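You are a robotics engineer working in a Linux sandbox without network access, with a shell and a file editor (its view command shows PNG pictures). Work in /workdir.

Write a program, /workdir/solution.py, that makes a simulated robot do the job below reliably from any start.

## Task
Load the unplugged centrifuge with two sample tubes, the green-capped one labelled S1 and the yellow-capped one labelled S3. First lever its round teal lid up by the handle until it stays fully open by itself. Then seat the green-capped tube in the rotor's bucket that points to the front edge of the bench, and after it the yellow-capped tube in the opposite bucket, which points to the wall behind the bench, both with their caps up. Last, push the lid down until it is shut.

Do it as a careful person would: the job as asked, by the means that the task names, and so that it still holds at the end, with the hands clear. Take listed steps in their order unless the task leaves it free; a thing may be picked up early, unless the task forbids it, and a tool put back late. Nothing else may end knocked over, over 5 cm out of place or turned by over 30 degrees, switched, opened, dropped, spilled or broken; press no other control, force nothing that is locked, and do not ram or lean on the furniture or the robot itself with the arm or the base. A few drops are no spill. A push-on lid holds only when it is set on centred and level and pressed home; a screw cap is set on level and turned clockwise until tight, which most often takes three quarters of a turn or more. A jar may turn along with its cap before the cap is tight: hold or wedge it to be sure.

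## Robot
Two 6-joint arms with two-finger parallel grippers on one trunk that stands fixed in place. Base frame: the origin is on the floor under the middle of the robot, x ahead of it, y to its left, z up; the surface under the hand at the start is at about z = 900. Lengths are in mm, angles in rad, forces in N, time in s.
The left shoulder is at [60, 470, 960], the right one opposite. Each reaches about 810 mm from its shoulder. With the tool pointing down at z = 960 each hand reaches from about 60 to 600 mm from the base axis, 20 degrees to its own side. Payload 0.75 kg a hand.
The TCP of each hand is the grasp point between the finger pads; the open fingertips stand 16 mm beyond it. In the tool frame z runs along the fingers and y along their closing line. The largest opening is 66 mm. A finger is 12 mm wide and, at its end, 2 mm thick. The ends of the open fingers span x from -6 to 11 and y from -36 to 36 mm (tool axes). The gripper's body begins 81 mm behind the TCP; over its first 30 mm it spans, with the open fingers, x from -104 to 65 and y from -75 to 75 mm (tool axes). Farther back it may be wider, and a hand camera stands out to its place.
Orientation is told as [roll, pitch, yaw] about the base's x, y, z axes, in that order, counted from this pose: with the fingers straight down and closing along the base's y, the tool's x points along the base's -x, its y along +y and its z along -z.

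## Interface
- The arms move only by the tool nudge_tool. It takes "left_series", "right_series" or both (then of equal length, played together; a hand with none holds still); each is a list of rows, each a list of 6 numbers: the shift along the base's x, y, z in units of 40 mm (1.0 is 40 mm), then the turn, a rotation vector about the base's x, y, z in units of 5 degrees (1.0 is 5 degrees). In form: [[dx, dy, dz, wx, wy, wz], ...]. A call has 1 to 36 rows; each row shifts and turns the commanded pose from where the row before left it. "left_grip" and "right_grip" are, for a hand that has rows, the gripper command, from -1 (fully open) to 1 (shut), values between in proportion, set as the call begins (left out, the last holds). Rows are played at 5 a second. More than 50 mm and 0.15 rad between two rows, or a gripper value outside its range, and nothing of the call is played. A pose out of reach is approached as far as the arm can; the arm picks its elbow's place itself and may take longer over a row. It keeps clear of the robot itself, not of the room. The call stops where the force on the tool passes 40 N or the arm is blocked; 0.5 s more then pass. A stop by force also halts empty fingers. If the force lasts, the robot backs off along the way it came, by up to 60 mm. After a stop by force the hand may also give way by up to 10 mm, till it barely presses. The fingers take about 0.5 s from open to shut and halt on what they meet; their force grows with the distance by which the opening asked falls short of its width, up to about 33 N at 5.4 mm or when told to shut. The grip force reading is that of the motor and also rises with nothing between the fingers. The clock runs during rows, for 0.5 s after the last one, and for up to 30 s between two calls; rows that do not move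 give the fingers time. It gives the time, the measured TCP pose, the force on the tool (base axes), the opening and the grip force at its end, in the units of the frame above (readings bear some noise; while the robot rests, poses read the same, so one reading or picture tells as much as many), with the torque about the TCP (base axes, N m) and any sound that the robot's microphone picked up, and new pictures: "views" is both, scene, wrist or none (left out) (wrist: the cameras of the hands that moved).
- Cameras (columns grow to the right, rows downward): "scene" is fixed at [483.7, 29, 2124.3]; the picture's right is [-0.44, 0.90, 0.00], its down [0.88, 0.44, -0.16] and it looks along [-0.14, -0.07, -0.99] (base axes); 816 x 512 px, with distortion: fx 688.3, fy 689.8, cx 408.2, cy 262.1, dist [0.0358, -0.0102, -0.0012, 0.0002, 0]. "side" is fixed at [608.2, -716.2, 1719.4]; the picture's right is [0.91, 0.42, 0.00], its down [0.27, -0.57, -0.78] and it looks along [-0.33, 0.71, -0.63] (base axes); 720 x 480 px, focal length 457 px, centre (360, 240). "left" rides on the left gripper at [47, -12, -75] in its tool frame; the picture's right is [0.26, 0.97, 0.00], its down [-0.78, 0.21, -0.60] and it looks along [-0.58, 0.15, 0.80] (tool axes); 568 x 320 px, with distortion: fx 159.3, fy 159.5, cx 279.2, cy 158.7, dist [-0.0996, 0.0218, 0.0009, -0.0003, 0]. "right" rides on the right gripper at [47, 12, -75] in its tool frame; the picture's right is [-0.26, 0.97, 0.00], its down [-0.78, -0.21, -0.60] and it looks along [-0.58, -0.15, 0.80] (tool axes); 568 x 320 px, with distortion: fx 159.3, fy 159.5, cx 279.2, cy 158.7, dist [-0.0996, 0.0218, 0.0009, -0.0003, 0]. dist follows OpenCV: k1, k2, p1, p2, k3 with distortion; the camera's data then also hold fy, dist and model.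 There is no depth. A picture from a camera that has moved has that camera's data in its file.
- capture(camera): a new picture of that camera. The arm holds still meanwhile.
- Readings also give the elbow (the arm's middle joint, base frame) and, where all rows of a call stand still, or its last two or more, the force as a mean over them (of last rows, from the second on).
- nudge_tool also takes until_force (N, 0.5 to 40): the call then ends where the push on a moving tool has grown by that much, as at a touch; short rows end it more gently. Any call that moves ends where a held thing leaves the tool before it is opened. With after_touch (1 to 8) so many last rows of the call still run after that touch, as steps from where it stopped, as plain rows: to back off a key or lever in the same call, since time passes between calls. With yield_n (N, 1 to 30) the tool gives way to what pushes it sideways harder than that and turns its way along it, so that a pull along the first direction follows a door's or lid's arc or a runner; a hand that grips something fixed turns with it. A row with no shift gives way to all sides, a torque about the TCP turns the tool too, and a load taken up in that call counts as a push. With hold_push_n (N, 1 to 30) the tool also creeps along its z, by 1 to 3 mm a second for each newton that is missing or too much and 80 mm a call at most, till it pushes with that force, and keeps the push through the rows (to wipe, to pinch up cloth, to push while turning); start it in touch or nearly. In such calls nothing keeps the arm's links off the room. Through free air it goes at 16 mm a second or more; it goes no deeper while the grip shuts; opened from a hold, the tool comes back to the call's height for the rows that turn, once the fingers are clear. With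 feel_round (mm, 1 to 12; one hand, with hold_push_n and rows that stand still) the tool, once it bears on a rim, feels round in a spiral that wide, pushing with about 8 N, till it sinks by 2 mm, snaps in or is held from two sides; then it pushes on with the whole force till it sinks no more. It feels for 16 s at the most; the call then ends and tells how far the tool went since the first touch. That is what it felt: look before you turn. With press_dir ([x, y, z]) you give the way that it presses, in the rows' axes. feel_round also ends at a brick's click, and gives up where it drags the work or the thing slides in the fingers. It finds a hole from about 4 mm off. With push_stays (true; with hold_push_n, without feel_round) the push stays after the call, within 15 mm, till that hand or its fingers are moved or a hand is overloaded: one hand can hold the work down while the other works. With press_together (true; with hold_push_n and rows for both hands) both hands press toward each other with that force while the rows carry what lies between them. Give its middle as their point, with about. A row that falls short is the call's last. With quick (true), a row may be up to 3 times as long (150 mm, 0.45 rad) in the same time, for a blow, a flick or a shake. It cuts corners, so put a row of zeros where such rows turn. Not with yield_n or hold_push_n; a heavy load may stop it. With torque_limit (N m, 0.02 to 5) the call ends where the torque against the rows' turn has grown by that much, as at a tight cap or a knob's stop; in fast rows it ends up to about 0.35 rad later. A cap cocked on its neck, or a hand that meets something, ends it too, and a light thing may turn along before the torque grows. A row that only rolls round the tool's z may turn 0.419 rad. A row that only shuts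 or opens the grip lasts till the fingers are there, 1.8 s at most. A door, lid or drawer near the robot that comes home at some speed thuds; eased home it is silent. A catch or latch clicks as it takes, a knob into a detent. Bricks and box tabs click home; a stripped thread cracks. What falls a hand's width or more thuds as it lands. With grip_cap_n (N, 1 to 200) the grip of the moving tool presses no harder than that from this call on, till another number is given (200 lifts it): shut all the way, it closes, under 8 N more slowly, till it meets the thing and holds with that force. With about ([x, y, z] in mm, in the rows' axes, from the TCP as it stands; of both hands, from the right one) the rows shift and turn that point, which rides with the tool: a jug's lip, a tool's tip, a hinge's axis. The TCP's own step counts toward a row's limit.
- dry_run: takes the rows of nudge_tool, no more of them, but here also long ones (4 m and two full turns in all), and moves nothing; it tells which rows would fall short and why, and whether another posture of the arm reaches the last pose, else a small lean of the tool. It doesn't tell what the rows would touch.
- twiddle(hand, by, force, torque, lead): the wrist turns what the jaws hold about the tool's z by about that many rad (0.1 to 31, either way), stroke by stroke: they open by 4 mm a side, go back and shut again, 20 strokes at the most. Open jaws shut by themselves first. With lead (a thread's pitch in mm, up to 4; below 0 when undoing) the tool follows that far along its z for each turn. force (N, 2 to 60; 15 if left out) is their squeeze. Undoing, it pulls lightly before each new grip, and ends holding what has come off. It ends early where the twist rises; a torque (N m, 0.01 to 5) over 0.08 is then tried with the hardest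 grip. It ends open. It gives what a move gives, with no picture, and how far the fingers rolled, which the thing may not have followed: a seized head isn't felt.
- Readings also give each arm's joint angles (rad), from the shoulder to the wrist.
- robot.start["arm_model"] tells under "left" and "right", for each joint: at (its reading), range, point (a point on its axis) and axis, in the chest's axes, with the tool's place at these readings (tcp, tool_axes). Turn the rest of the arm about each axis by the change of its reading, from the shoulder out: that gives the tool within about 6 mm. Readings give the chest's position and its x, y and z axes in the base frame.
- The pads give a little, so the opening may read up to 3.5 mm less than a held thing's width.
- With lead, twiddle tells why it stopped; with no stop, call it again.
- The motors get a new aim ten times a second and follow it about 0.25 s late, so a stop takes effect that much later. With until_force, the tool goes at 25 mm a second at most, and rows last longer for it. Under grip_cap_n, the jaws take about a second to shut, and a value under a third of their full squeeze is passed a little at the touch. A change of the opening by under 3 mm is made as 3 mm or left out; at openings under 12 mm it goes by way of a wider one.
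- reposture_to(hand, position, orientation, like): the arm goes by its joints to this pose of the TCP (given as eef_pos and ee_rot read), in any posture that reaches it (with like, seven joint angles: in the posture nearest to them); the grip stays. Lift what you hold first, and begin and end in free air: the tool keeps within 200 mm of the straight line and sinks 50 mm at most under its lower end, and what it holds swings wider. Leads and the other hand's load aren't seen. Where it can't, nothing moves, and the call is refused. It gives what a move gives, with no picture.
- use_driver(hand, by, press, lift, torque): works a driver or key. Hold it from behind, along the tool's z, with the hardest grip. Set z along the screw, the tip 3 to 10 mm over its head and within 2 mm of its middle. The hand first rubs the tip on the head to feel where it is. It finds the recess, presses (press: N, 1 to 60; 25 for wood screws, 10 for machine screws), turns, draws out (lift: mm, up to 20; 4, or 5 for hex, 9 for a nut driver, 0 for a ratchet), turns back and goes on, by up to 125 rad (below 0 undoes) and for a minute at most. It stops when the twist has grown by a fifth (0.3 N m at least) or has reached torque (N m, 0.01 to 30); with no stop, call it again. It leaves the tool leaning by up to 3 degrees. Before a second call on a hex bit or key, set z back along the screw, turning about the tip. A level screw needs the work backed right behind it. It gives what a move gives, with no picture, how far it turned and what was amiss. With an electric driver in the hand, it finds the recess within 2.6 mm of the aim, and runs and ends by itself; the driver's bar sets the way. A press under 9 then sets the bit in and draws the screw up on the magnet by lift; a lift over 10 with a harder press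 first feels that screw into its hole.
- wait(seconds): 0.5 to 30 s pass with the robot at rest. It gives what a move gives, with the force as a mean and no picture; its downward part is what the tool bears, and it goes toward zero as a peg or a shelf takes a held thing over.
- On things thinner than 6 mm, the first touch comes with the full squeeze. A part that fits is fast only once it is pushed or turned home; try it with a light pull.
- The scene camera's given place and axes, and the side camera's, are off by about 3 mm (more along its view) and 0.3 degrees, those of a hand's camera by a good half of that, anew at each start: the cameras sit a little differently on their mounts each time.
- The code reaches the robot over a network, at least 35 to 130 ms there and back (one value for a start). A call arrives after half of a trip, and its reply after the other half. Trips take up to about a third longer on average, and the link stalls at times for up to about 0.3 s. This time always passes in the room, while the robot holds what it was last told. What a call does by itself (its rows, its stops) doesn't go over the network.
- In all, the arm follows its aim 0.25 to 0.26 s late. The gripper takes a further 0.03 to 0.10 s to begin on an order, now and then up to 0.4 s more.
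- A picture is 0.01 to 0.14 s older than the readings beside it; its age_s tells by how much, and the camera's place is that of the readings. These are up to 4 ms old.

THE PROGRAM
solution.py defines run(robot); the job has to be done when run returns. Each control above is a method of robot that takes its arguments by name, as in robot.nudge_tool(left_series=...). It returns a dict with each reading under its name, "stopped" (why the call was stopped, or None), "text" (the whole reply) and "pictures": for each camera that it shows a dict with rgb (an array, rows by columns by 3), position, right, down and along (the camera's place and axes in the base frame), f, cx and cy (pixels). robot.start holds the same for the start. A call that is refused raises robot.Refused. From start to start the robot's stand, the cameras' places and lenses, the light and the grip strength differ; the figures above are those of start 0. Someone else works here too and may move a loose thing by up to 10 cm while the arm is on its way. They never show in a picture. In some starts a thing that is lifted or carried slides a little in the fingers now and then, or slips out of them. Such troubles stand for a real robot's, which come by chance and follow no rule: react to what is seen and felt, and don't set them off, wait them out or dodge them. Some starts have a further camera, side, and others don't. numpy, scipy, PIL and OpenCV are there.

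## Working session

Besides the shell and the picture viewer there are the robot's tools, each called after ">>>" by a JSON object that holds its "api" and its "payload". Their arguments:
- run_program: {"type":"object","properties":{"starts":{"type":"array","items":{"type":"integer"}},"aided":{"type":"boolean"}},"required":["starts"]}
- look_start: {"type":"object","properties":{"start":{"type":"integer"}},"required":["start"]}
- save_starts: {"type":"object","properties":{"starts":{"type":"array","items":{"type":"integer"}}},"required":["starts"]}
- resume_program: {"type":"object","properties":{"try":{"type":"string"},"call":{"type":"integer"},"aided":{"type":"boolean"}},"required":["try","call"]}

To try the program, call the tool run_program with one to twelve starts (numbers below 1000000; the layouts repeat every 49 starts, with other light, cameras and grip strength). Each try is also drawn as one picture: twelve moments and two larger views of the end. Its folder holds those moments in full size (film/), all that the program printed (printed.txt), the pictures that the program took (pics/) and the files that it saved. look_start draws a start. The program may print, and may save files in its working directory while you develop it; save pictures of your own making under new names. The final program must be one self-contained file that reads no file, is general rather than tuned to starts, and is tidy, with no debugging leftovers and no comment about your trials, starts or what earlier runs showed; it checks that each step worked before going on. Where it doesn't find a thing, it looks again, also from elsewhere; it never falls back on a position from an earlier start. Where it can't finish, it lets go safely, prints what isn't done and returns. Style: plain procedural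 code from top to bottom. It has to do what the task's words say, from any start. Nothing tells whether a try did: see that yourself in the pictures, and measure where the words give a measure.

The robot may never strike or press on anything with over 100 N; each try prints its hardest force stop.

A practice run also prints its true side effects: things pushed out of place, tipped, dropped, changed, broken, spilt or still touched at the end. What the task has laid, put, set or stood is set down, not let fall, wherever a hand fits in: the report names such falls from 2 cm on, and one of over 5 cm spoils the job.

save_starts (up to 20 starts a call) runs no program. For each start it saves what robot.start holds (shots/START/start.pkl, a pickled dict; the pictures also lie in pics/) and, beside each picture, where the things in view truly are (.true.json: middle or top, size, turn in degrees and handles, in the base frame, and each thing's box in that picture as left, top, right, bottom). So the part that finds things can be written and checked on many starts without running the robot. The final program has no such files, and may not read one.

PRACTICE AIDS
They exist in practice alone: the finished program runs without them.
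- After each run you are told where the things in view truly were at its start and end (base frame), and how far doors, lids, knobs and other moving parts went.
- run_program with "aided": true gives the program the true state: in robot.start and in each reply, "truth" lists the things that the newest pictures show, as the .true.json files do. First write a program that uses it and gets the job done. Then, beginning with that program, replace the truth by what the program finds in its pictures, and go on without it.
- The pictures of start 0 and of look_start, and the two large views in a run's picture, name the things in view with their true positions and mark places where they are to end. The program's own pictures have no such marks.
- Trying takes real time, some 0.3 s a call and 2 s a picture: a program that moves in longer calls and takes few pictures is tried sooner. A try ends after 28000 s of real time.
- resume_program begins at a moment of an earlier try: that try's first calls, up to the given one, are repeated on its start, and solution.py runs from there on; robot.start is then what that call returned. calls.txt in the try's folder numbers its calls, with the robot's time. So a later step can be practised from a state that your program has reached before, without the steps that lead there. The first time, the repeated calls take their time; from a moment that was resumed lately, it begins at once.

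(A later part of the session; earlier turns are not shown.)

```bash
cd /workdir; cat > summ.py <<'E'
import json,pickle,glob,numpy as np
for s in range(40):
    st=pickle.load(open(f'shots/{s}/start.pkl','rb'))
    th={}
    for f in glob.glob(f'shots/{s}/pics/*.true.json'):
        for t in json.load(open(f))['things']:
            key=(t['name'],tuple(t.get('centre',t.get('top'))))
            th[key]=t
    print(s,list(st['pictures']),st['pictures']['scene']['position'],st['pictures']['scene']['rgb'].shape,st['pictures']['scene']['f'],st['right_eef_pos'],st['pictures']['right']['rgb'].shape,st['pictures']['right']['f'])
    for k,t in sorted(th.items()):
        if 'lid' in k[0]: print('    ',k,t.get('handles'),t.get('axis'),t.get('pivot'),t.get('now'),t.get('shut_open'))
    print('    ',[ (k[0][-6:],k[1],t.get('yaw'),t.get('tilt')) for k,t in sorted(th.items()) if 'tube' in k[0] or 'bucket' in k[0]])
E
python3 summ.py
```

```text
0 ['scene', 'right', 'left', 'side'] [ 483.7   29.  2124.3] (512, 816, 3) 688.3 [300.6, -470.3, 1158.4] (320, 568, 3) 159.3
     ('centrifuge lid', (440.0, 51.0, 1063.0)) [[440.0, -38.0, 1101.0]] [-1.0, 0.0, 0.0] [440.0, 184.0, 1057.0] -0.0 [0.0, 100.0]
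     [('bucket', (385.0, 50.0, 980.0), 0.0, None), ('e tube', (422.0, -320.0, 938.0), -90.0, 90), ('e tube', (422.0, -200.0, 938.0), -90.0, 90), ('be cap', (393.0, -320.0, 938.0), -90.0, 90), ('be cap', (393.0, -200.0, 938.0), -90.0, 90), (' stand', (440.0, -260.0, 915.0), -90.0, 0)]
1 ['scene', 'right', 'left', 'side'] [ 820.8   29.7 2105.4] (512, 816, 3) 688.3 [300.5, -470.0, 1158.6] (320, 568, 3) 159.3
     ('centrifuge lid', (590.0, 101.0, 1063.0)) [[590.0, 12.0, 1101.0]] [-1.0, 0.0, 0.0] [590.0, 234.0, 1057.0] -0.0 [0.0, 100.0]
     [('e tube', (572.0, -270.0, 938.0), -90.0, 90), ('e tube', (572.0, -150.0, 938.0), -90.0, 90), ('be cap', (543.0, -270.0, 938.0), -90.0, 90)]
2 ['scene', 'right', 'left', 'side'] [ 598.4 -187.7 2119. ] (512, 816, 3) 637.7 [300.5, -470.2, 1158.6] (320, 568, 3) 159.3
     ('centrifuge lid', (540.0, 51.0, 1063.0)) [[540.0, -38.0, 1101.0]] [-1.0, 0.0, 0.0] [540.0, 184.0, 1057.0] -0.0 [0.0, 100.0]
     [('e tube', (522.0, -320.0, 938.0), -90.0, 90), ('e tube', (522.0, -200.0, 938.0), -90.0, 90), ('be cap', (493.0, -320.0, 938.0), -90.0, 90), ('be cap', (493.0, -200.0, 938.0), -90.0, 90), (' stand', (540.0, -260.0, 915.0), -90.0, 0)]
3 ['scene', 'right', 'left', 'side'] [ 473.6  196.1 2109.1] (512, 816, 3) 688.3 [300.4, -470.0, 1158.6] (320, 568, 3) 159.3
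     ('centrifuge lid', (440.0, 51.0, 1063.0)) [[440.0, -38.0, 1101.0]] [-1.0, 0.0, 0.0] [440.0, 184.0, 1057.0] -0.0 [0.0, 100.0]
     [('bucket', (385.0, 50.0, 980.0), 0.0, None), ('e tube', (422.0, -320.0, 938.0), -90.0, 90), ('e tube', (422.0, -200.0, 938.0), -90.0, 90), ('be cap', (393.0, -320.0, 938.0), -90.0, 90), ('be cap', (393.0, -200.0, 938.0), -90.0, 90), (' stand', (440.0, -260.0, 915.0), -90.0, 0)]
4 ['scene', 'right', 'left', 'side'] [ 606.2    6.9 2093.1] (512, 816, 3) 674.0 [300.6, -469.9, 1158.4] (320, 568, 3) 159.3
     ('centrifuge lid', (440.0, 151.0, 1063.0)) [[440.0, 62.0, 1101.0]] [-1.0, 0.0, 0.0] [440.0, 284.0, 1057.0] -0.0 [0.0, 100.0]
     [('e tube', (422.0, -220.0, 938.0), -90.0, 90), ('e tube', (422.0, -100.0, 938.0), -90.0, 90), ('be cap', (393.0, -220.0, 938.0), -90.0, 90), ('be cap', (393.0, -100.0, 938.0), -90.0, 90), (' stand', (440.0, -160.0, 915.0), -90.0, 0)]
5 ['scene', 'right', 'left', 'side'] [ 664.2  274.5 2078. ] (512, 816, 3) 688.3 [300.6, -470.0, 1158.2] (320, 568, 3) 159.3
     ('centrifuge lid', (540.0, 51.0, 1063.0)) [[540.0, -38.0, 1101.0]] [-1.0, 0.0, 0.0] [540.0, 184.0, 1057.0] -0.0 [0.0, 100.0]
     [('e tube', (522.0, -320.0, 938.0), -90.0, 90), ('e tube', (522.0, -200.0, 938.0), -90.0, 90), ('be cap', (493.0, -320.0, 938.0), -90.0, 90), ('be cap', (493.0, -200.0, 938.0), -90.0, 90), (' stand', (540.0, -260.0, 915.0), -90.0, 0)]
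6 ['scene', 'right', 'left', 'side'] [ 363.5  -58.1 2137.7] (512, 816, 3) 659.5 [300.4, -469.7, 1157.9] (320, 568, 3) 159.3
     ('centrifuge lid', (440.0, 51.0, 1063.0)) [[440.0, -38.0, 1101.0]] [-1.0, 0.0, 0.0] [440.0, 184.0, 1057.0] -0.0 [0.0, 100.0]
     [('e tube', (422.0, -320.0, 938.0), -90.0, 90), ('e tube', (422.0, -200.0, 938.0), -90.0, 90), ('be cap', (393.0, -320.0, 938.0), -90.0, 90), ('be cap', (393.0, -200.0, 938.0), -90.0, 90), (' stand', (440.0, -260.0, 915.0), -90.0, 0)]
7 ['scene', 'right', 'left', 'side'] [ 255.5   27.2 2137.4] (512, 816, 3) 688.3 [300.2, -470.1, 1158.4] (320, 568, 3) 159.3
     ('centrifuge lid', (440.0, 151.0, 1063.0)) [[440.0, 62.0, 1101.0]] [-1.0, 0.0, 0.0] [440.0, 284.0, 1057.0] -0.0 [0.0, 100.0]
     [('e tube', (422.0, -220.0, 938.0), -90.0, 90), ('e tube', (422.0, -100.0, 938.0), -90.0, 90), ('be cap', (393.0, -220.0, 938.0), -90.0, 90), ('be cap', (393.0, -100.0, 938.0), -90.0, 90), (' stand', (440.0, -160.0, 915.0), -90.0, 0)]
8 ['scene', 'right', 'left', 'side'] [ 303.2  -18.6 2147.1] (512, 816, 3) 688.3 [300.1, -470.7, 1158.7] (320, 568, 3) 159.3
     ('centrifuge lid', (540.0, 51.0, 1063.0)) [[540.0, -38.0, 1101.0]] [-1.0, 0.0, 0.0] [540.0, 184.0, 1057.0] -0.0 [0.0, 100.0]
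     [('e tube', (522.0, -320.0, 938.0), -90.0, 90), ('e tube', (522.0, -200.0, 938.0), -90.0, 90), ('be cap', (493.0, -320.0, 938.0), -90.0, 90), ('be cap', (493.0, -200.0, 938.0), -90.0, 90), (' stand', (540.0, -260.0, 915.0), -90.0, 0)]
9 ['scene', 'right', 'left', 'side'] [ 414.8  -48.  2134.2] (512, 816, 3) 688.3 [300.8, -470.0, 1158.5] (320, 568, 3) 159.3
     ('centrifuge lid', (440.0, 51.0, 1063.0)) [[440.0, -38.0, 1101.0]] [-1.0, 0.0, 0.0] [440.0, 184.0, 1057.0] -0.0 [0.0, 100.0]
     [('bucket', (385.0, 50.0, 980.0), 0.0, None), ('e tube', (422.0, -320.0, 938.0), -90.0, 90), ('e tube', (422.0, -200.0, 938.0), -90.0, 90), ('be cap', (393.0, -320.0, 938.0), -90.0, 90), ('be cap', (393.0, -200.0, 938.0), -90.0, 90), (' stand', (440.0, -260.0, 915.0), -90.0, 0)]
10 ['scene', 'right', 'left', 'side'] [ 262.5  -69.5 2139. ] (512, 816, 3) 684.6 [300.5, -469.7, 1158.7] (320, 568, 3) 159.3
     ('centrifuge lid', (440.0, 151.0, 1063.0)) [[440.0, 62.0, 1101.0]] [-1.0, 0.0, 0.0] [440.0, 284.0, 1057.0] -0.0 [0.0, 100.0]
     [('e tube', (422.0, -220.0, 938.0), -90.0, 90), ('e tube', (422.0, -100.0, 938.0), -90.0, 90), ('be cap', (393.0, -220.0, 938.0), -90.0, 90), ('be cap', (393.0, -100.0, 938.0), -90.0, 90), (' stand', (440.0, -160.0, 915.0), -90.0, 0)]
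11 ['scene', 'right', 'left', 'side'] [ 711.4  102.3 2104.6] (512, 816, 3) 688.3 [300.5, -469.7, 1158.5] (320, 568, 3) 159.3
     ('centrifuge lid', (540.0, 51.0, 1063.0)) [[540.0, -38.0, 1101.0]] [-1.0, 0.0, 0.0] [540.0, 184.0, 1057.0] -0.0 [0.0, 100.0]
     [('e tube', (522.0, -320.0, 938.0), -90.0, 90), ('e tube', (522.0, -200.0, 938.0), -90.0, 90), ('be cap', (493.0, -320.0, 938.0), -90.0, 90), ('be cap', (493.0, -200.0, 938.0), -90.0, 90), (' stand', (540.0, -260.0, 915.0), -90.0, 0)]
12 ['scene', 'right', 'left', 'side'] [ 535.1  -48.  2115.5] (512, 816, 3) 669.6 [300.5, -469.9, 1157.8] (320, 568, 3) 159.3
     ('centrifuge lid', (440.0, 51.0, 1063.0)) [[440.0, -38.0, 1101.0]] [-1.0, 0.0, 0.0] [440.0, 184.0, 1057.0] -0.0 [0.0, 100.0]
     [('bucket', (385.0, 50.0, 980.0), 0.0, None), ('e tube', (422.0, -320.0, 938.0), -90.0, 90), ('e tube', (422.0, -200.0, 938.0), -90.0, 90), ('be cap', (393.0, -320.0, 938.0), -90.0, 90), ('be cap', (393.0, -200.0, 938.0), -90.0, 90), (' stand', (440.0, -260.0, 915.0), -90.0, 0)]
13 ['scene', 'right', 'left', 'side'] [ 462.1   97.8 2123.4] (512, 816, 3) 688.3 [300.4, -470.4, 1158.3] (320, 568, 3) 159.3
     ('centrifuge lid', (440.0, 151.0, 1063.0)) [[440.0, 62.0, 1101.0]] [-1.0, 0.0, 0.0] [440.0, 284.0, 1057.0] -0.0 [0.0, 100.0]
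     [('e tube', (422.0, -220.0, 938.0), -90.0, 90), ('e tube', (422.0, -100.0, 938.0), -90.0, 90), ('be cap', (393.0, -220.0, 938.0), -90.0, 90), ('be cap', (393.0, -100.0, 938.0), -90.0, 90), (' stand', (440.0, -160.0, 915.0), -90.0, 0)]
14 ['scene', 'right', 'left', 'side'] [ 613.9   56.8 2134.4] (512, 816, 3) 688.3 [300.5, -469.4, 1158.3] (320, 568, 3) 159.3
     ('centrifuge lid', (540.0, 51.0, 1063.0)) [[540.0, -38.0, 1101.0]] [-1.0, 0.0, 0.0] [540.0, 184.0, 1057.0] -0.0 [0.0, 100.0]
     [('bucket', (485.0, 50.0, 980.0), 0.0, None), ('e tube', (522.0, -320.0, 938.0), -90.0, 90), ('e tube', (522.0, -200.0, 938.0), -90.0, 90), ('be cap', (493.0, -320.0, 938.0), -90.0, 90), ('be cap', (493.0, -200.0, 938.0), -90.0, 90), (' stand', (540.0, -260.0, 915.0), -90.0, 0)]
15 ['scene', 'right', 'left', 'side'] [  50.8   14.2 2099.3] (512, 816, 3) 665.4 [300.6, -470.7, 1158.0] (320, 568, 3) 159.3
     ('centrifuge lid', (440.0, 51.0, 1063.0)) [[440.0, -38.0, 1101.0]] [-1.0, 0.0, 0.0] [440.0, 184.0, 1057.0] -0.0 [0.0, 100.0]
     [('bucket', (385.0, 50.0, 980.0), 0.0, None), ('e tube', (422.0, -320.0, 938.0), -90.0, 90), ('e tube', (422.0, -200.0, 938.0), -90.0, 90), ('be cap', (393.0, -320.0, 938.0), -90.0, 90), ('be cap', (393.0, -200.0, 938.0), -90.0, 90), (' stand', (440.0, -260.0, 915.0), -90.0, 0)]
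16 ['scene', 'right', 'left', 'side'] [ 118.6  -30.5 2115.7] (512, 816, 3) 688.3 [300.4, -470.1, 1158.9] (320, 568, 3) 159.3
     ('centrifuge lid', (440.0, 151.0, 1063.0)) [[440.0, 62.0, 1101.0]] [-1.0, 0.0, 0.0] [440.0, 284.0, 1057.0] -0.0 [0.0, 100.0]
     [('y tube', (634.0, -693.0, 1037.0), None, None), ('y tube', (650.0, -629.0, 1072.0), None, None), ('e tube', (422.0, -220.0, 938.0), -90.0, 90), ('e tube', (422.0, -100.0, 938.0), -90.0, 90), ('be cap', (393.0, -220.0, 938.0), -90.0, 90), (' stand', (440.0, -160.0, 915.0), -90.0, 0)]
17 ['scene', 'right', 'left', 'side'] [ 653.3  -89.6 2121.8] (512, 816, 3) 688.3 [300.7, -469.7, 1158.1] (320, 568, 3) 159.3
     ('centrifuge lid', (540.0, 51.0, 1063.0)) [[540.0, -38.0, 1101.0]] [-1.0, 0.0, 0.0] [540.0, 184.0, 1057.0] -0.0 [0.0, 100.0]
     [('bucket', (485.0, 50.0, 980.0), 0.0, None), ('e tube', (522.0, -320.0, 938.0), -90.0, 90), ('e tube', (522.0, -200.0, 938.0), -90.0, 90), ('be cap', (493.0, -320.0, 938.0), -90.0, 90), ('be cap', (493.0, -200.0, 938.0), -90.0, 90), (' stand', (540.0, -260.0, 915.0), -90.0, 0)]
18 ['scene', 'right', 'left', 'side'] [ 682.7  -50.7 2065.8] (512, 816, 3) 675.6 [300.4, -470.2, 1157.9] (320, 568, 3) 159.3
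     ('centrifuge lid', (440.0, 51.0, 1063.0)) [[440.0, -38.0, 1101.0]] [-1.0, 0.0, 0.0] [440.0, 184.0, 1057.0] -0.0 [0.0, 100.0]
     [('bucket', (385.0, 50.0, 980.0), 0.0, None), ('e tube', (422.0, -320.0, 938.0), -90.0, 90), ('e tube', (422.0, -200.0, 938.0), -90.0, 90), ('be cap', (393.0, -320.0, 938.0), -90.0, 90), ('be cap', (393.0, -200.0, 938.0), -90.0, 90), (' stand', (440.0, -260.0, 915.0), -90.0, 0)]
19 ['scene', 'right', 'left', 'side'] [ 760.2  134.  2112.1] (512, 816, 3) 688.3 [300.3, -470.2, 1158.3] (320, 568, 3) 159.3
     ('centrifuge lid', (590.0, 101.0, 1063.0)) [[590.0, 12.0, 1101.0]] [-1.0, 0.0, 0.0] [590.0, 234.0, 1057.0] -0.0 [0.0, 100.0]
     [('e tube', (572.0, -270.0, 938.0), -90.0, 90), ('e tube', (572.0, -150.0, 938.0), -90.0, 90), ('be cap', (543.0, -270.0, 938.0), -90.0, 90)]
20 ['scene', 'right', 'left', 'side'] [ 178.9  -67.1 2121.2] (512, 816, 3) 688.3 [300.7, -470.3, 1157.7] (320, 568, 3) 159.3
     ('centrifuge lid', (540.0, 51.0, 1063.0)) [[540.0, -38.0, 1101.0]] [-1.0, 0.0, 0.0] [540.0, 184.0, 1057.0] -0.0 [0.0, 100.0]
     [('e tube', (522.0, -320.0, 938.0), -90.0, 90), ('e tube', (522.0, -200.0, 938.0), -90.0, 90), ('be cap', (493.0, -320.0, 938.0), -90.0, 90), ('be cap', (493.0, -200.0, 938.0), -90.0, 90), (' stand', (540.0, -260.0, 915.0), -90.0, 0)]
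21 ['scene', 'right', 'left', 'side'] [ -19.5   12.4 2076.9] (512, 816, 3) 660.0 [300.6, -470.7, 1158.6] (320, 568, 3) 159.3
     ('centrifuge lid', (440.0, 151.0, 1063.0)) [[440.0, 62.0, 1101.0]] [-1.0, 0.0, 0.0] [440.0, 284.0, 1057.0] -0.0 [0.0, 100.0]
     [('bucket', (385.0, 150.0, 980.0), 0.0, None), ('e tube', (422.0, -220.0, 938.0), -90.0, 90), ('e tube', (422.0, -100.0, 938.0), -90.0, 90), ('be cap', (393.0, -220.0, 938.0), -90.0, 90), ('be cap', (393.0, -100.0, 938.0), -90.0, 90), (' stand', (440.0, -160.0, 915.0), -90.0, 0)]
22 ['scene', 'right', 'left', 'side'] [  70.9   -2.9 2087.1] (512, 816, 3) 641.4 [300.3, -470.6, 1158.2] (320, 568, 3) 159.3
     ('centrifuge lid', (540.0, 51.0, 1063.0)) [[540.0, -38.0, 1101.0]] [-1.0, 0.0, 0.0] [540.0, 184.0, 1057.0] -0.0 [0.0, 100.0]
     [('e tube', (522.0, -320.0, 938.0), -90.0, 90), ('e tube', (522.0, -200.0, 938.0), -90.0, 90), ('be cap', (493.0, -320.0, 938.0), -90.0, 90), ('be cap', (493.0, -200.0, 938.0), -90.0, 90), (' stand', (540.0, -260.0, 915.0), -90.0, 0)]
23 ['scene', 'right', 'left', 'side'] [  32.  -130.4 2085.7] (512, 816, 3) 688.3 [300.6, -469.8, 1158.2] (320, 568, 3) 159.3
     ('centrifuge lid', (440.0, 151.0, 1063.0)) [[440.0, 62.0, 1101.0]] [-1.0, 0.0, 0.0] [440.0, 284.0, 1057.0] -0.0 [0.0, 100.0]
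     [('e tube', (422.0, -220.0, 938.0), -90.0, 90), ('e tube', (422.0, -100.0, 938.0), -90.0, 90), ('be cap', (393.0, -220.0, 938.0), -90.0, 90), ('be cap', (393.0, -100.0, 938.0), -90.0, 90), (' stand', (440.0, -160.0, 915.0), -90.0, 0)]
24 ['scene', 'right', 'left', 'side'] [ 604.2 -287.2 2092.9] (512, 816, 3) 602.2 [300.5, -469.8, 1158.3] (320, 568, 3) 159.3
     ('centrifuge lid', (540.0, 51.0, 1063.0)) [[540.0, -38.0, 1101.0]] [-1.0, 0.0, 0.0] [540.0, 184.0, 1057.0] -0.0 [0.0, 100.0]
     [('e tube', (522.0, -320.0, 938.0), -90.0, 90), ('e tube', (522.0, -200.0, 938.0), -90.0, 90), ('be cap', (493.0, -320.0, 938.0), -90.0, 90), ('be cap', (493.0, -200.0, 938.0), -90.0, 90), (' stand', (540.0, -260.0, 915.0), -90.0, 0)]
25 ['scene', 'right', 'left', 'side'] [ 171.5  159.  2113.9] (512, 816, 3) 688.3 [300.5, -470.0, 1158.5] (320, 568, 3) 159.3
     ('centrifuge lid', (440.0, 151.0, 1063.0)) [[440.0, 62.0, 1101.0]] [-1.0, 0.0, 0.0] [440.0, 284.0, 1057.0] -0.0 [0.0, 100.0]
     [('e tube', (422.0, -220.0, 938.0), -90.0, 90), ('e tube', (422.0, -100.0, 938.0), -90.0, 90), ('be cap', (393.0, -220.0, 938.0), -90.0, 90), ('be cap', (393.0, -100.0, 938.0), -90.0, 90), (' stand', (440.0, -160.0, 915.0), -90.0, 0)]
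26 ['scene', 'right', 'left', 'side'] [ 614.7  -70.8 2132.4] (512, 816, 3) 688.3 [300.4, -470.1, 1158.3] (320, 568, 3) 159.3
     ('centrifuge lid', (540.0, 51.0, 1063.0)) [[540.0, -38.0, 1101.0]] [-1.0, 0.0, 0.0] [540.0, 184.0, 1057.0] -0.0 [0.0, 100.0]
     [('e tube', (522.0, -320.0, 938.0), -90.0, 90), ('e tube', (522.0, -200.0, 938.0), -90.0, 90), ('be cap', (493.0, -320.0, 938.0), -90.0, 90), ('be cap', (493.0, -200.0, 938.0), -90.0, 90), (' stand', (540.0, -260.0, 915.0), -90.0, 0)]
27 ['scene', 'right', 'left', 'side'] [ 486.5 -154.6 2112.6] (512, 816, 3) 665.4 [300.9, -470.5, 1158.4] (320, 568, 3) 159.3
     ('centrifuge lid', (440.0, 151.0, 1063.0)) [[440.0, 62.0, 1101.0]] [-1.0, 0.0, 0.0] [440.0, 284.0, 1057.0] -0.0 [0.0, 100.0]
     [('e tube', (422.0, -220.0, 938.0), -90.0, 90), ('e tube', (422.0, -100.0, 938.0), -90.0, 90), ('be cap', (393.0, -220.0, 938.0), -90.0, 90), ('be cap', (393.0, -100.0, 938.0), -90.0, 90), (' stand', (440.0, -160.0, 915.0), -90.0, 0)]
28 ['scene', 'right', 'left', 'side'] [ 560.3   91.3 2140.1] (512, 816, 3) 688.3 [300.3, -470.6, 1158.4] (320, 568, 3) 159.3
     ('centrifuge lid', (540.0, 51.0, 1063.0)) [[540.0, -38.0, 1101.0]] [-1.0, 0.0, 0.0] [540.0, 184.0, 1057.0] -0.0 [0.0, 100.0]
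     [('e tube', (522.0, -320.0, 938.0), -90.0, 90), ('e tube', (522.0, -200.0, 938.0), -90.0, 90), ('be cap', (493.0, -320.0, 938.0), -90.0, 90), ('be cap', (493.0, -200.0, 938.0), -90.0, 90), (' stand', (540.0, -260.0, 915.0), -90.0, 0)]
29 ['scene', 'right', 'left', 'side'] [ 648.1 -127.7 2118. ] (512, 816, 3) 688.3 [300.6, -470.2, 1158.3] (320, 568, 3) 159.3
     ('centrifuge lid', (540.0, 51.0, 1063.0)) [[540.0, -38.0, 1101.0]] [-1.0, 0.0, 0.0] [540.0, 184.0, 1057.0] -0.0 [0.0, 100.0]
     [('e tube', (522.0, -320.0, 938.0), -90.0, 90), ('e tube', (522.0, -200.0, 938.0), -90.0, 90), ('be cap', (493.0, -320.0, 938.0), -90.0, 90), ('be cap', (493.0, -200.0, 938.0), -90.0, 90), (' stand', (540.0, -260.0, 915.0), -90.0, 0)]
30 ['scene', 'right', 'left', 'side'] [ 419.1 -208.3 2131.9] (512, 816, 3) 672.1 [300.6, -469.6, 1158.4] (320, 568, 3) 159.3
     ('centrifuge lid', (540.0, 51.0, 1063.0)) [[540.0, -38.0, 1101.0]] [-1.0, 0.0, 0.0] [540.0, 184.0, 1057.0] -0.0 [0.0, 100.0]
     [('bucket', (485.0, 50.0, 980.0), 0.0, None), ('e tube', (522.0, -320.0, 938.0), -90.0, 90), ('e tube', (522.0, -200.0, 938.0), -90.0, 90), ('be cap', (493.0, -320.0, 938.0), -90.0, 90), ('be cap', (493.0, -200.0, 938.0), -90.0, 90), (' stand', (540.0, -260.0, 915.0), -90.0, 0)]
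31 ['scene', 'right', 'left', 'side'] [ 357.6  -51.7 2153. ] (512, 816, 3) 688.3 [300.8, -469.5, 1158.3] (320, 568, 3) 159.3
     ('centrifuge lid', (540.0, 51.0, 1063.0)) [[540.0, -38.0, 1101.0]] [-1.0, 0.0, 0.0] [540.0, 184.0, 1057.0] -0.0 [0.0, 100.0]
     [('e tube', (522.0, -320.0, 938.0), -90.0, 90), ('e tube', (522.0, -200.0, 938.0), -90.0, 90), ('be cap', (493.0, -320.0, 938.0), -90.0, 90), ('be cap', (493.0, -200.0, 938.0), -90.0, 90), (' stand', (540.0, -260.0, 915.0), -90.0, 0)]
32 ['scene', 'right', 'left', 'side'] [ 301.6 -237.4 2117.4] (512, 816, 3) 688.3 [300.4, -470.4, 1158.2] (320, 568, 3) 159.3
     ('centrifuge lid', (540.0, 51.0, 1063.0)) [[540.0, -38.0, 1101.0]] [-1.0, 0.0, 0.0] [540.0, 184.0, 1057.0] -0.0 [0.0, 100.0]
     [('e tube', (522.0, -320.0, 938.0), -90.0, 90), ('e tube', (522.0, -200.0, 938.0), -90.0, 90), ('be cap', (493.0, -320.0, 938.0), -90.0, 90), ('be cap', (493.0, -200.0, 938.0), -90.0, 90), (' stand', (540.0, -260.0, 915.0), -90.0, 0)]
33 ['scene', 'right', 'left', 'side'] [ 539.9  269.1 2108.6] (512, 816, 3) 688.3 [300.1, -469.7, 1158.6] (320, 568, 3) 159.3
     ('centrifuge lid', (540.0, 51.0, 1063.0)) [[540.0, -38.0, 1101.0]] [-1.0, 0.0, 0.0] [540.0, 184.0, 1057.0] -0.0 [0.0, 100.0]
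     [('e tube', (522.0, -320.0, 938.0), -90.0, 90), ('e tube', (522.0, -200.0, 938.0), -90.0, 90), ('be cap', (493.0, -320.0, 938.0), -90.0, 90), ('be cap', (493.0, -200.0, 938.0), -90.0, 90), (' stand', (540.0, -260.0, 915.0), -90.0, 0)]
34 ['scene', 'right', 'left', 'side'] [ 697.8  221.7 2086.2] (512, 816, 3) 688.3 [300.3, -469.5, 1158.4] (320, 568, 3) 159.3
     ('centrifuge lid', (540.0, 51.0, 1063.0)) [[540.0, -38.0, 1101.0]] [-1.0, 0.0, 0.0] [540.0, 184.0, 1057.0] -0.0 [0.0, 100.0]
     [('e tube', (522.0, -320.0, 938.0), -90.0, 90), ('e tube', (522.0, -200.0, 938.0), -90.0, 90), ('be cap', (493.0, -320.0, 938.0), -90.0, 90), ('be cap', (493.0, -200.0, 938.0), -90.0, 90), (' stand', (540.0, -260.0, 915.0), -90.0, 0)]
35 ['scene', 'right', 'left', 'side'] [ 269.9 -272.6 2101.5] (512, 816, 3) 688.3 [300.7, -469.4, 1158.0] (320, 568, 3) 159.3
     ('centrifuge lid', (540.0, 51.0, 1063.0)) [[540.0, -38.0, 1101.0]] [-1.0, 0.0, 0.0] [540.0, 184.0, 1057.0] -0.0 [0.0, 100.0]
     [('e tube', (522.0, -320.0, 938.0), -90.0, 90), ('e tube', (522.0, -200.0, 938.0), -90.0, 90), ('be cap', (493.0, -320.0, 938.0), -90.0, 90), ('be cap', (493.0, -200.0, 938.0), -90.0, 90), (' stand', (540.0, -260.0, 915.0), -90.0, 0)]
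36 ['scene', 'right', 'left', 'side'] [ 664.3  -12.6 2122.1] (512, 816, 3) 688.3 [300.5, -470.1, 1158.2] (320, 568, 3) 159.3
     ('centrifuge lid', (540.0, 51.0, 1063.0)) [[540.0, -38.0, 1101.0]] [-1.0, 0.0, 0.0] [540.0, 184.0, 1057.0] -0.0 [0.0, 100.0]
     [('e tube', (522.0, -320.0, 938.0), -90.0, 90), ('e tube', (522.0, -200.0, 938.0), -90.0, 90), ('be cap', (493.0, -320.0, 938.0), -90.0, 90), ('be cap', (493.0, -200.0, 938.0), -90.0, 90), (' stand', (540.0, -260.0, 915.0), -90.0, 0)]
37 ['scene', 'right', 'left', 'side'] [ 650.3   43.7 2125.9] (512, 816, 3) 688.3 [300.8, -469.8, 1158.5] (320, 568, 3) 159.3
     ('centrifuge lid', (540.0, 51.0, 1063.0)) [[540.0, -38.0, 1101.0]] [-1.0, 0.0, 0.0] [540.0, 184.0, 1057.0] -0.0 [0.0, 100.0]
     [('e tube', (522.0, -320.0, 938.0), -90.0, 90), ('e tube', (522.0, -200.0, 938.0), -90.0, 90), ('be cap', (493.0, -320.0, 938.0), -90.0, 90), ('be cap', (493.0, -200.0, 938.0), -90.0, 90), (' stand', (540.0, -260.0, 915.0), -90.0, 0)]
38 ['scene', 'right', 'left', 'side'] [ 389.9  -79.9 2152.2] (512, 816, 3) 688.3 [300.5, -470.0, 1158.0] (320, 568, 3) 159.3
     ('centrifuge lid', (540.0, 51.0, 1063.0)) [[540.0, -38.0, 1101.0]] [-1.0, 0.0, 0.0] [540.0, 184.0, 1057.0] -0.0 [0.0, 100.0]
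     [('e tube', (522.0, -320.0, 938.0), -90.0, 90), ('e tube', (522.0, -200.0, 938.0), -90.0, 90), ('be cap', (493.0, -320.0, 938.0), -90.0, 90), ('be cap', (493.0, -200.0, 938.0), -90.0, 90), (' stand', (540.0, -260.0, 915.0), -90.0, 0)]
39 ['scene', 'right', 'left', 'side'] [ 430.   104.2 2150. ] (512, 816, 3) 688.3 [300.3, -469.6, 1158.1] (320, 568, 3) 159.3
     ('centrifuge lid', (540.0, 51.0, 1063.0)) [[540.0, -38.0, 1101.0]] [-1.0, 0.0, 0.0] [540.0, 184.0, 1057.0] -0.0 [0.0, 100.0]
     [('e tube', (522.0, -320.0, 938.0), -90.0, 90), ('e tube', (522.0, -200.0, 938.0), -90.0, 90), ('be cap', (493.0, -320.0, 938.0), -90.0, 90), ('be cap', (493.0, -200.0, 938.0), -90.0, 90), (' stand', (540.0, -260.0, 915.0), -90.0, 0)]
```

```bash
cd /workdir; cat > mont.py <<'E'
import sys,cv2,numpy as np
def mont(files,out,cols,scale=1.0,labels=None):
    ims=[]
    for i,f in enumerate(files):
        im=cv2.imread(f) if isinstance(f,str) else f.copy()
        im=cv2.resize(im,None,fx=scale,fy=scale,interpolation=cv2.INTER_AREA if scale<1 else cv2.INTER_CUBIC)
        if labels: cv2.putText(im,str(labels[i]),(4,16),0,0.55,(0,255,255),1)
        ims.append(im)
    h=max(i.shape[0] for i in ims);w=max(i.shape[1] for i in ims)
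    rows=(len(ims)+cols-1)//cols
    M=np.zeros((rows*h,cols*w,3),np.uint8)
    for k,i in enumerate(ims):
        M[k//cols*h:k//cols*h+i.shape[0],k%cols*w:k%cols*w+i.shape[1]]=i
    cv2.imwrite(out,M)
E
python3 -c "
from mont import *
mont([f'shots/{s}/pics/000_scene.png' for s in range(12)],'m.png',3,0.75,list(range(12)))"
```

```text
(no output)
```

View /workdir/m.png

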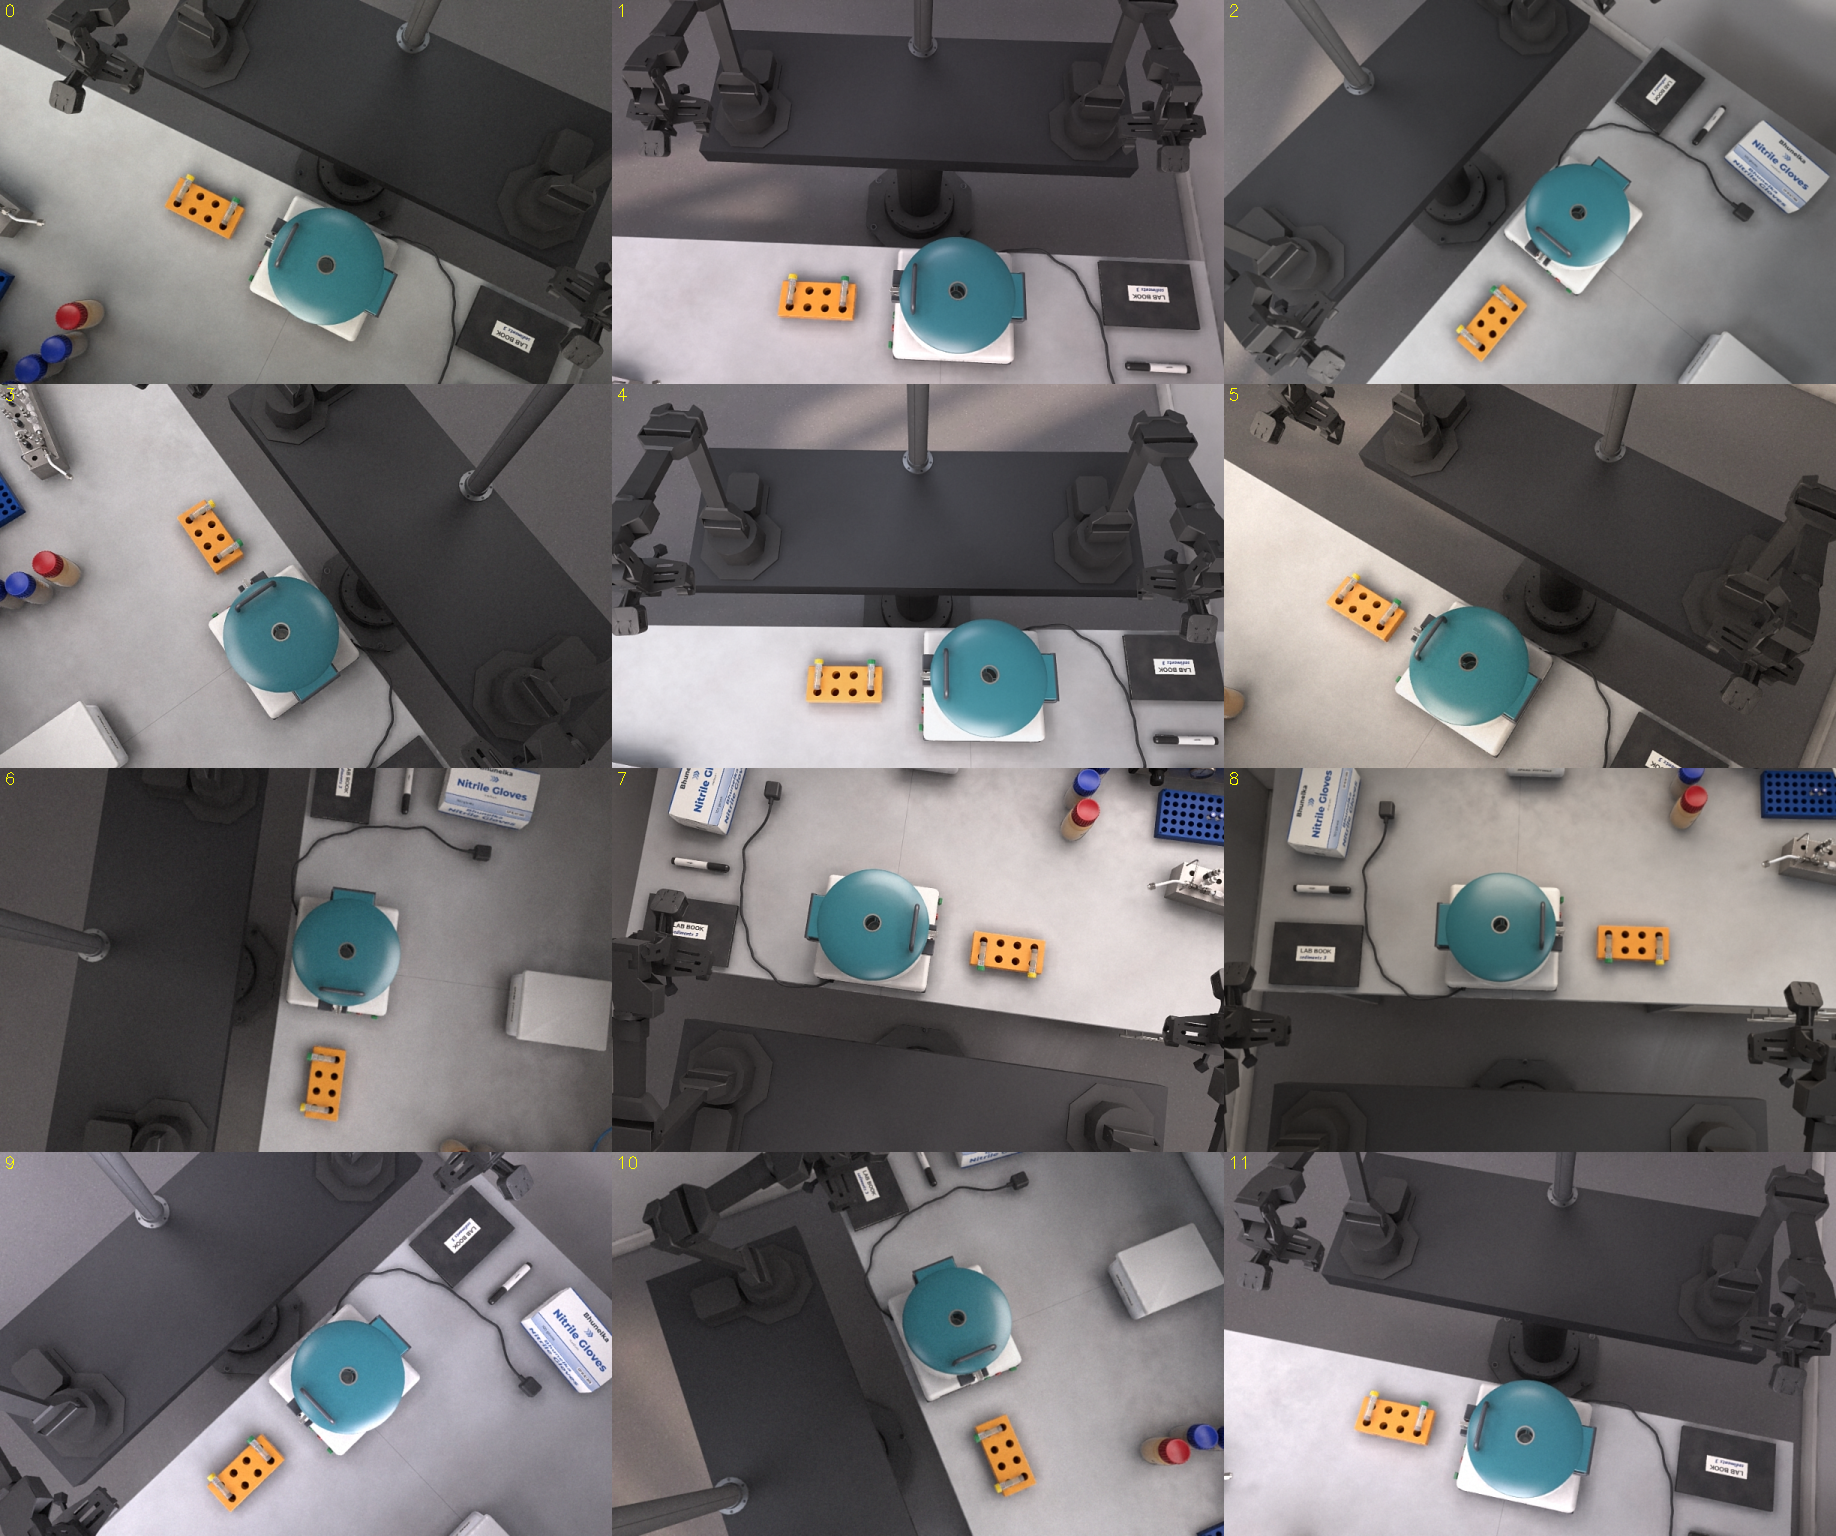

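```bash
cd /workdir; cat > cam.py <<'E'
import numpy as np,cv2,pickle,json
def KD(p):
    K=np.array([[p['f'],0,p['cx']],[0,p.get('fy',p['f']),p['cy']],[0,0,1.]])
    return K,np.array(p.get('dist',[0]*5),float)
def RR(p): return np.array([p['right'],p['down'],p['along']],float)
def proj(p,P):
    P=np.atleast_2d(np.array(P,float)); K,D=KD(p)
    c=(P-np.array(p['position']))@RR(p).T
    return cv2.projectPoints(c,np.zeros(3),np.zeros(3),K,D)[0].reshape(-1,2)
def load(s): return pickle.load(open(f'shots/{s}/start.pkl','rb'))
def loadpic(f):
    p=json.load(open(f.replace('.png','.json'))); p['rgb']=cv2.imread(f)[:,:,::-1].copy()
    for k in ['position','right','down','along']: p[k]=np.array(p[k],float)
    return p
def crop(p,P,w,h,s):
    u,v=proj(p,P)[0]
    M=np.array([[s,0,w/2-u*s],[0,s,h/2-v*s]])
    return cv2.warpAffine(p['rgb'][:,:,::-1],M,(w,h),flags=cv2.INTER_CUBIC)
E
python3 -c "
from cam import *; from mont import *
ims=[]
for s in [1,4,7]:
    st=load(s); c={1:(590,101),4:(440,151),7:(440,151)}[s]
    ims.append(crop(st['pictures']['side'],[c[0],c[1]-100,1000],600,500,2.6))
    ims.append(crop(st['pictures']['scene'],[c[0],c[1]-310,930],600,500,5))
mont(ims,'m.png',2)"
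```

```text
(no output)
```

View /workdir/m.png

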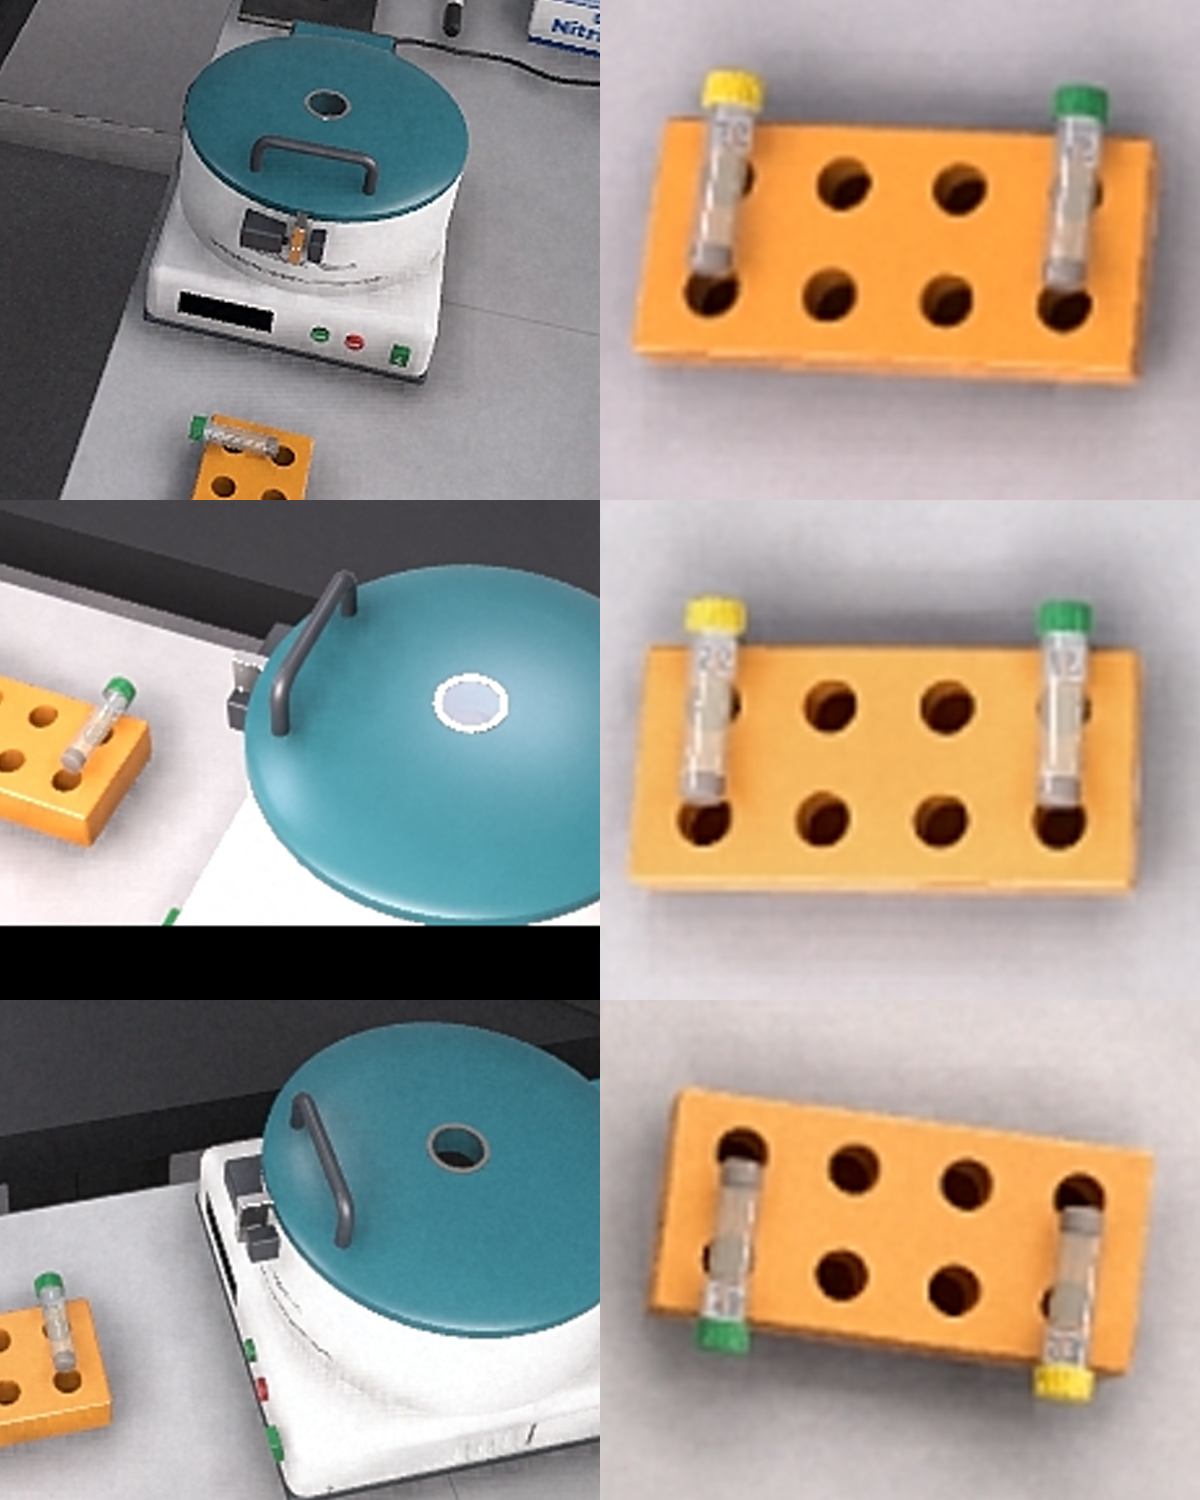

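>>> {"api": "save_starts", "payload": {"starts": [40,41,42,43,44,45,46,47,48,49,50,51,53,98,99,100,102,1000,5001,77777]}}

```text
shots/40: start.pkl, pics/000_scene.true.json, pics/000_right.true.json, pics/000_left.true.json, pics/000_side.true.json
shots/41: start.pkl, pics/000_scene.true.json, pics/000_right.true.json, pics/000_left.true.json, pics/000_side.true.json
shots/42: start.pkl, pics/000_scene.true.json, pics/000_right.true.json, pics/000_left.true.json, pics/000_side.true.json
shots/43: start.pkl, pics/000_scene.true.json, pics/000_right.true.json, pics/000_left.true.json, pics/000_side.true.json
shots/44: start.pkl, pics/000_scene.true.json, pics/000_right.true.json, pics/000_left.true.json, pics/000_side.true.json
shots/45: start.pkl, pics/000_scene.true.json, pics/000_right.true.json, pics/000_left.true.json, pics/000_side.true.json
shots/46: start.pkl, pics/000_scene.true.json, pics/000_right.true.json, pics/000_left.true.json, pics/000_side.true.json
shots/47: start.pkl, pics/000_scene.true.json, pics/000_right.true.json, pics/000_left.true.json, pics/000_side.true.json
shots/48: start.pkl, pics/000_scene.true.json, pics/000_right.true.json, pics/000_left.true.json, pics/000_side.true.json
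shots/49: start.pkl, pics/000_scene.true.json, pics/000_right.true.json, pics/000_left.true.json, pics/000_side.true.json
shots/50: start.pkl, pics/000_scene.true.json, pics/000_right.true.json, pics/000_left.true.json, pics/000_side.true.json
shots/51: start.pkl, pics/000_scene.true.json, pics/000_right.true.json, pics/000_left.true.json, pics/000_side.true.json
shots/53: start.pkl, pics/000_scene.true.json, pics/000_right.true.json, pics/000_left.true.json, pics/000_side.true.json
shots/98: start.pkl, pics/000_scene.true.json, pics/000_right.true.json, pics/000_left.true.json, pics/000_side.true.json
shots/99: start.pkl, pics/000_scene.true.json, pics/000_right.true.json, pics/000_left.true.json, pics/000_side.true.json
shots/100: start.pkl, pics/000_scene.true.json, pics/000_right.true.json, pics/000_left.true.json, pics/000_side.true.json
shots/102: start.pkl, pics/000_scene.true.json, pics/000_right.true.json, pics/000_left.true.json, pics/000_side.true.json
shots/1000: start.pkl, pics/000_scene.true.json, pics/000_right.true.json, pics/000_left.true.json, pics/000_side.true.json
shots/5001: start.pkl, pics/000_scene.true.json, pics/000_right.true.json, pics/000_left.true.json, pics/000_side.true.json
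shots/77777: start.pkl, pics/000_scene.true.json, pics/000_right.true.json, pics/000_left.true.json, pics/000_side.true.json
```

```bash
cd /workdir; cat > summ.py <<'E'
import json,pickle,glob,os,numpy as np,collections
L=collections.defaultdict(list)
for s in sorted(int(x) for x in os.listdir('shots')):
    st=pickle.load(open(f'shots/{s}/start.pkl','rb'))
    th=json.load(open(f'shots/{s}/pics/000_scene.true.json'))['things']
    lid=[t for t in th if t['name']=='centrifuge lid'][0]
    tb=sorted(tuple(t['centre']) for t in th if t['name']=='sample tube')
    L[(tuple(lid['centre']),tuple(lid['axis']),tuple(tb))].append(str(s)+('' if 'side' in st['pictures'] else '*'))
    if s in(49,50,98,1000): print(s,st['pictures']['scene']['position'],{k:st['pictures']['left'][k] for k in ['f','cx','cy','dist','position']})
for k,v in L.items(): print(k,' '.join(v))
E
python3 summ.py
```

```text
49 [-5.0000e-01 -3.8700e+01  2.0807e+03] {'f': 159.3, 'cx': 279.2, 'cy': 158.7, 'dist': array([-0.0996,  0.0218,  0.0009, -0.0003,  0.    ]), 'position': array([ 253.8,  458.4, 1233.4])}
50 [ 763.1 -163.9 2111.1] {'f': 159.3, 'cx': 279.2, 'cy': 158.7, 'dist': array([-0.0996,  0.0218,  0.0009, -0.0003,  0.    ]), 'position': array([ 253.7,  457.1, 1233.4])}
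98 [  43.9 -209.1 2071.3] {'f': 159.3, 'cx': 279.2, 'cy': 158.7, 'dist': array([-0.0996,  0.0218,  0.0009, -0.0003,  0.    ]), 'position': array([ 253.2,  457.4, 1233.5])}
1000 [ 677.2  190.2 2099.3] {'f': 159.3, 'cx': 279.2, 'cy': 158.7, 'dist': array([-0.0996,  0.0218,  0.0009, -0.0003,  0.    ]), 'position': array([ 253.8,  456.9, 1233.8])}
((440.0, 51.0, 1063.0), (-1.0, 0.0, 0.0), ((422.0, -320.0, 938.0), (422.0, -200.0, 938.0))) 0 3 6 9 12 15 18 49 98 5001
((590.0, 101.0, 1063.0), (-1.0, 0.0, 0.0), ((572.0, -270.0, 938.0), (572.0, -150.0, 938.0))) 1 19 50 99
((540.0, 51.0, 1063.0), (-1.0, 0.0, 0.0), ((522.0, -320.0, 938.0), (522.0, -200.0, 938.0))) 2 5 8 11 14 17 20 22 24 26 28 29 30 31 32 33 34 35 36 37 38 39 40 41 42 43 44 45 46 47 48 51 100 1000 77777
((440.0, 151.0, 1063.0), (-1.0, 0.0, 0.0), ((422.0, -220.0, 938.0), (422.0, -100.0, 938.0))) 4 7 10 13 16 21 23 25 27 53 102
```

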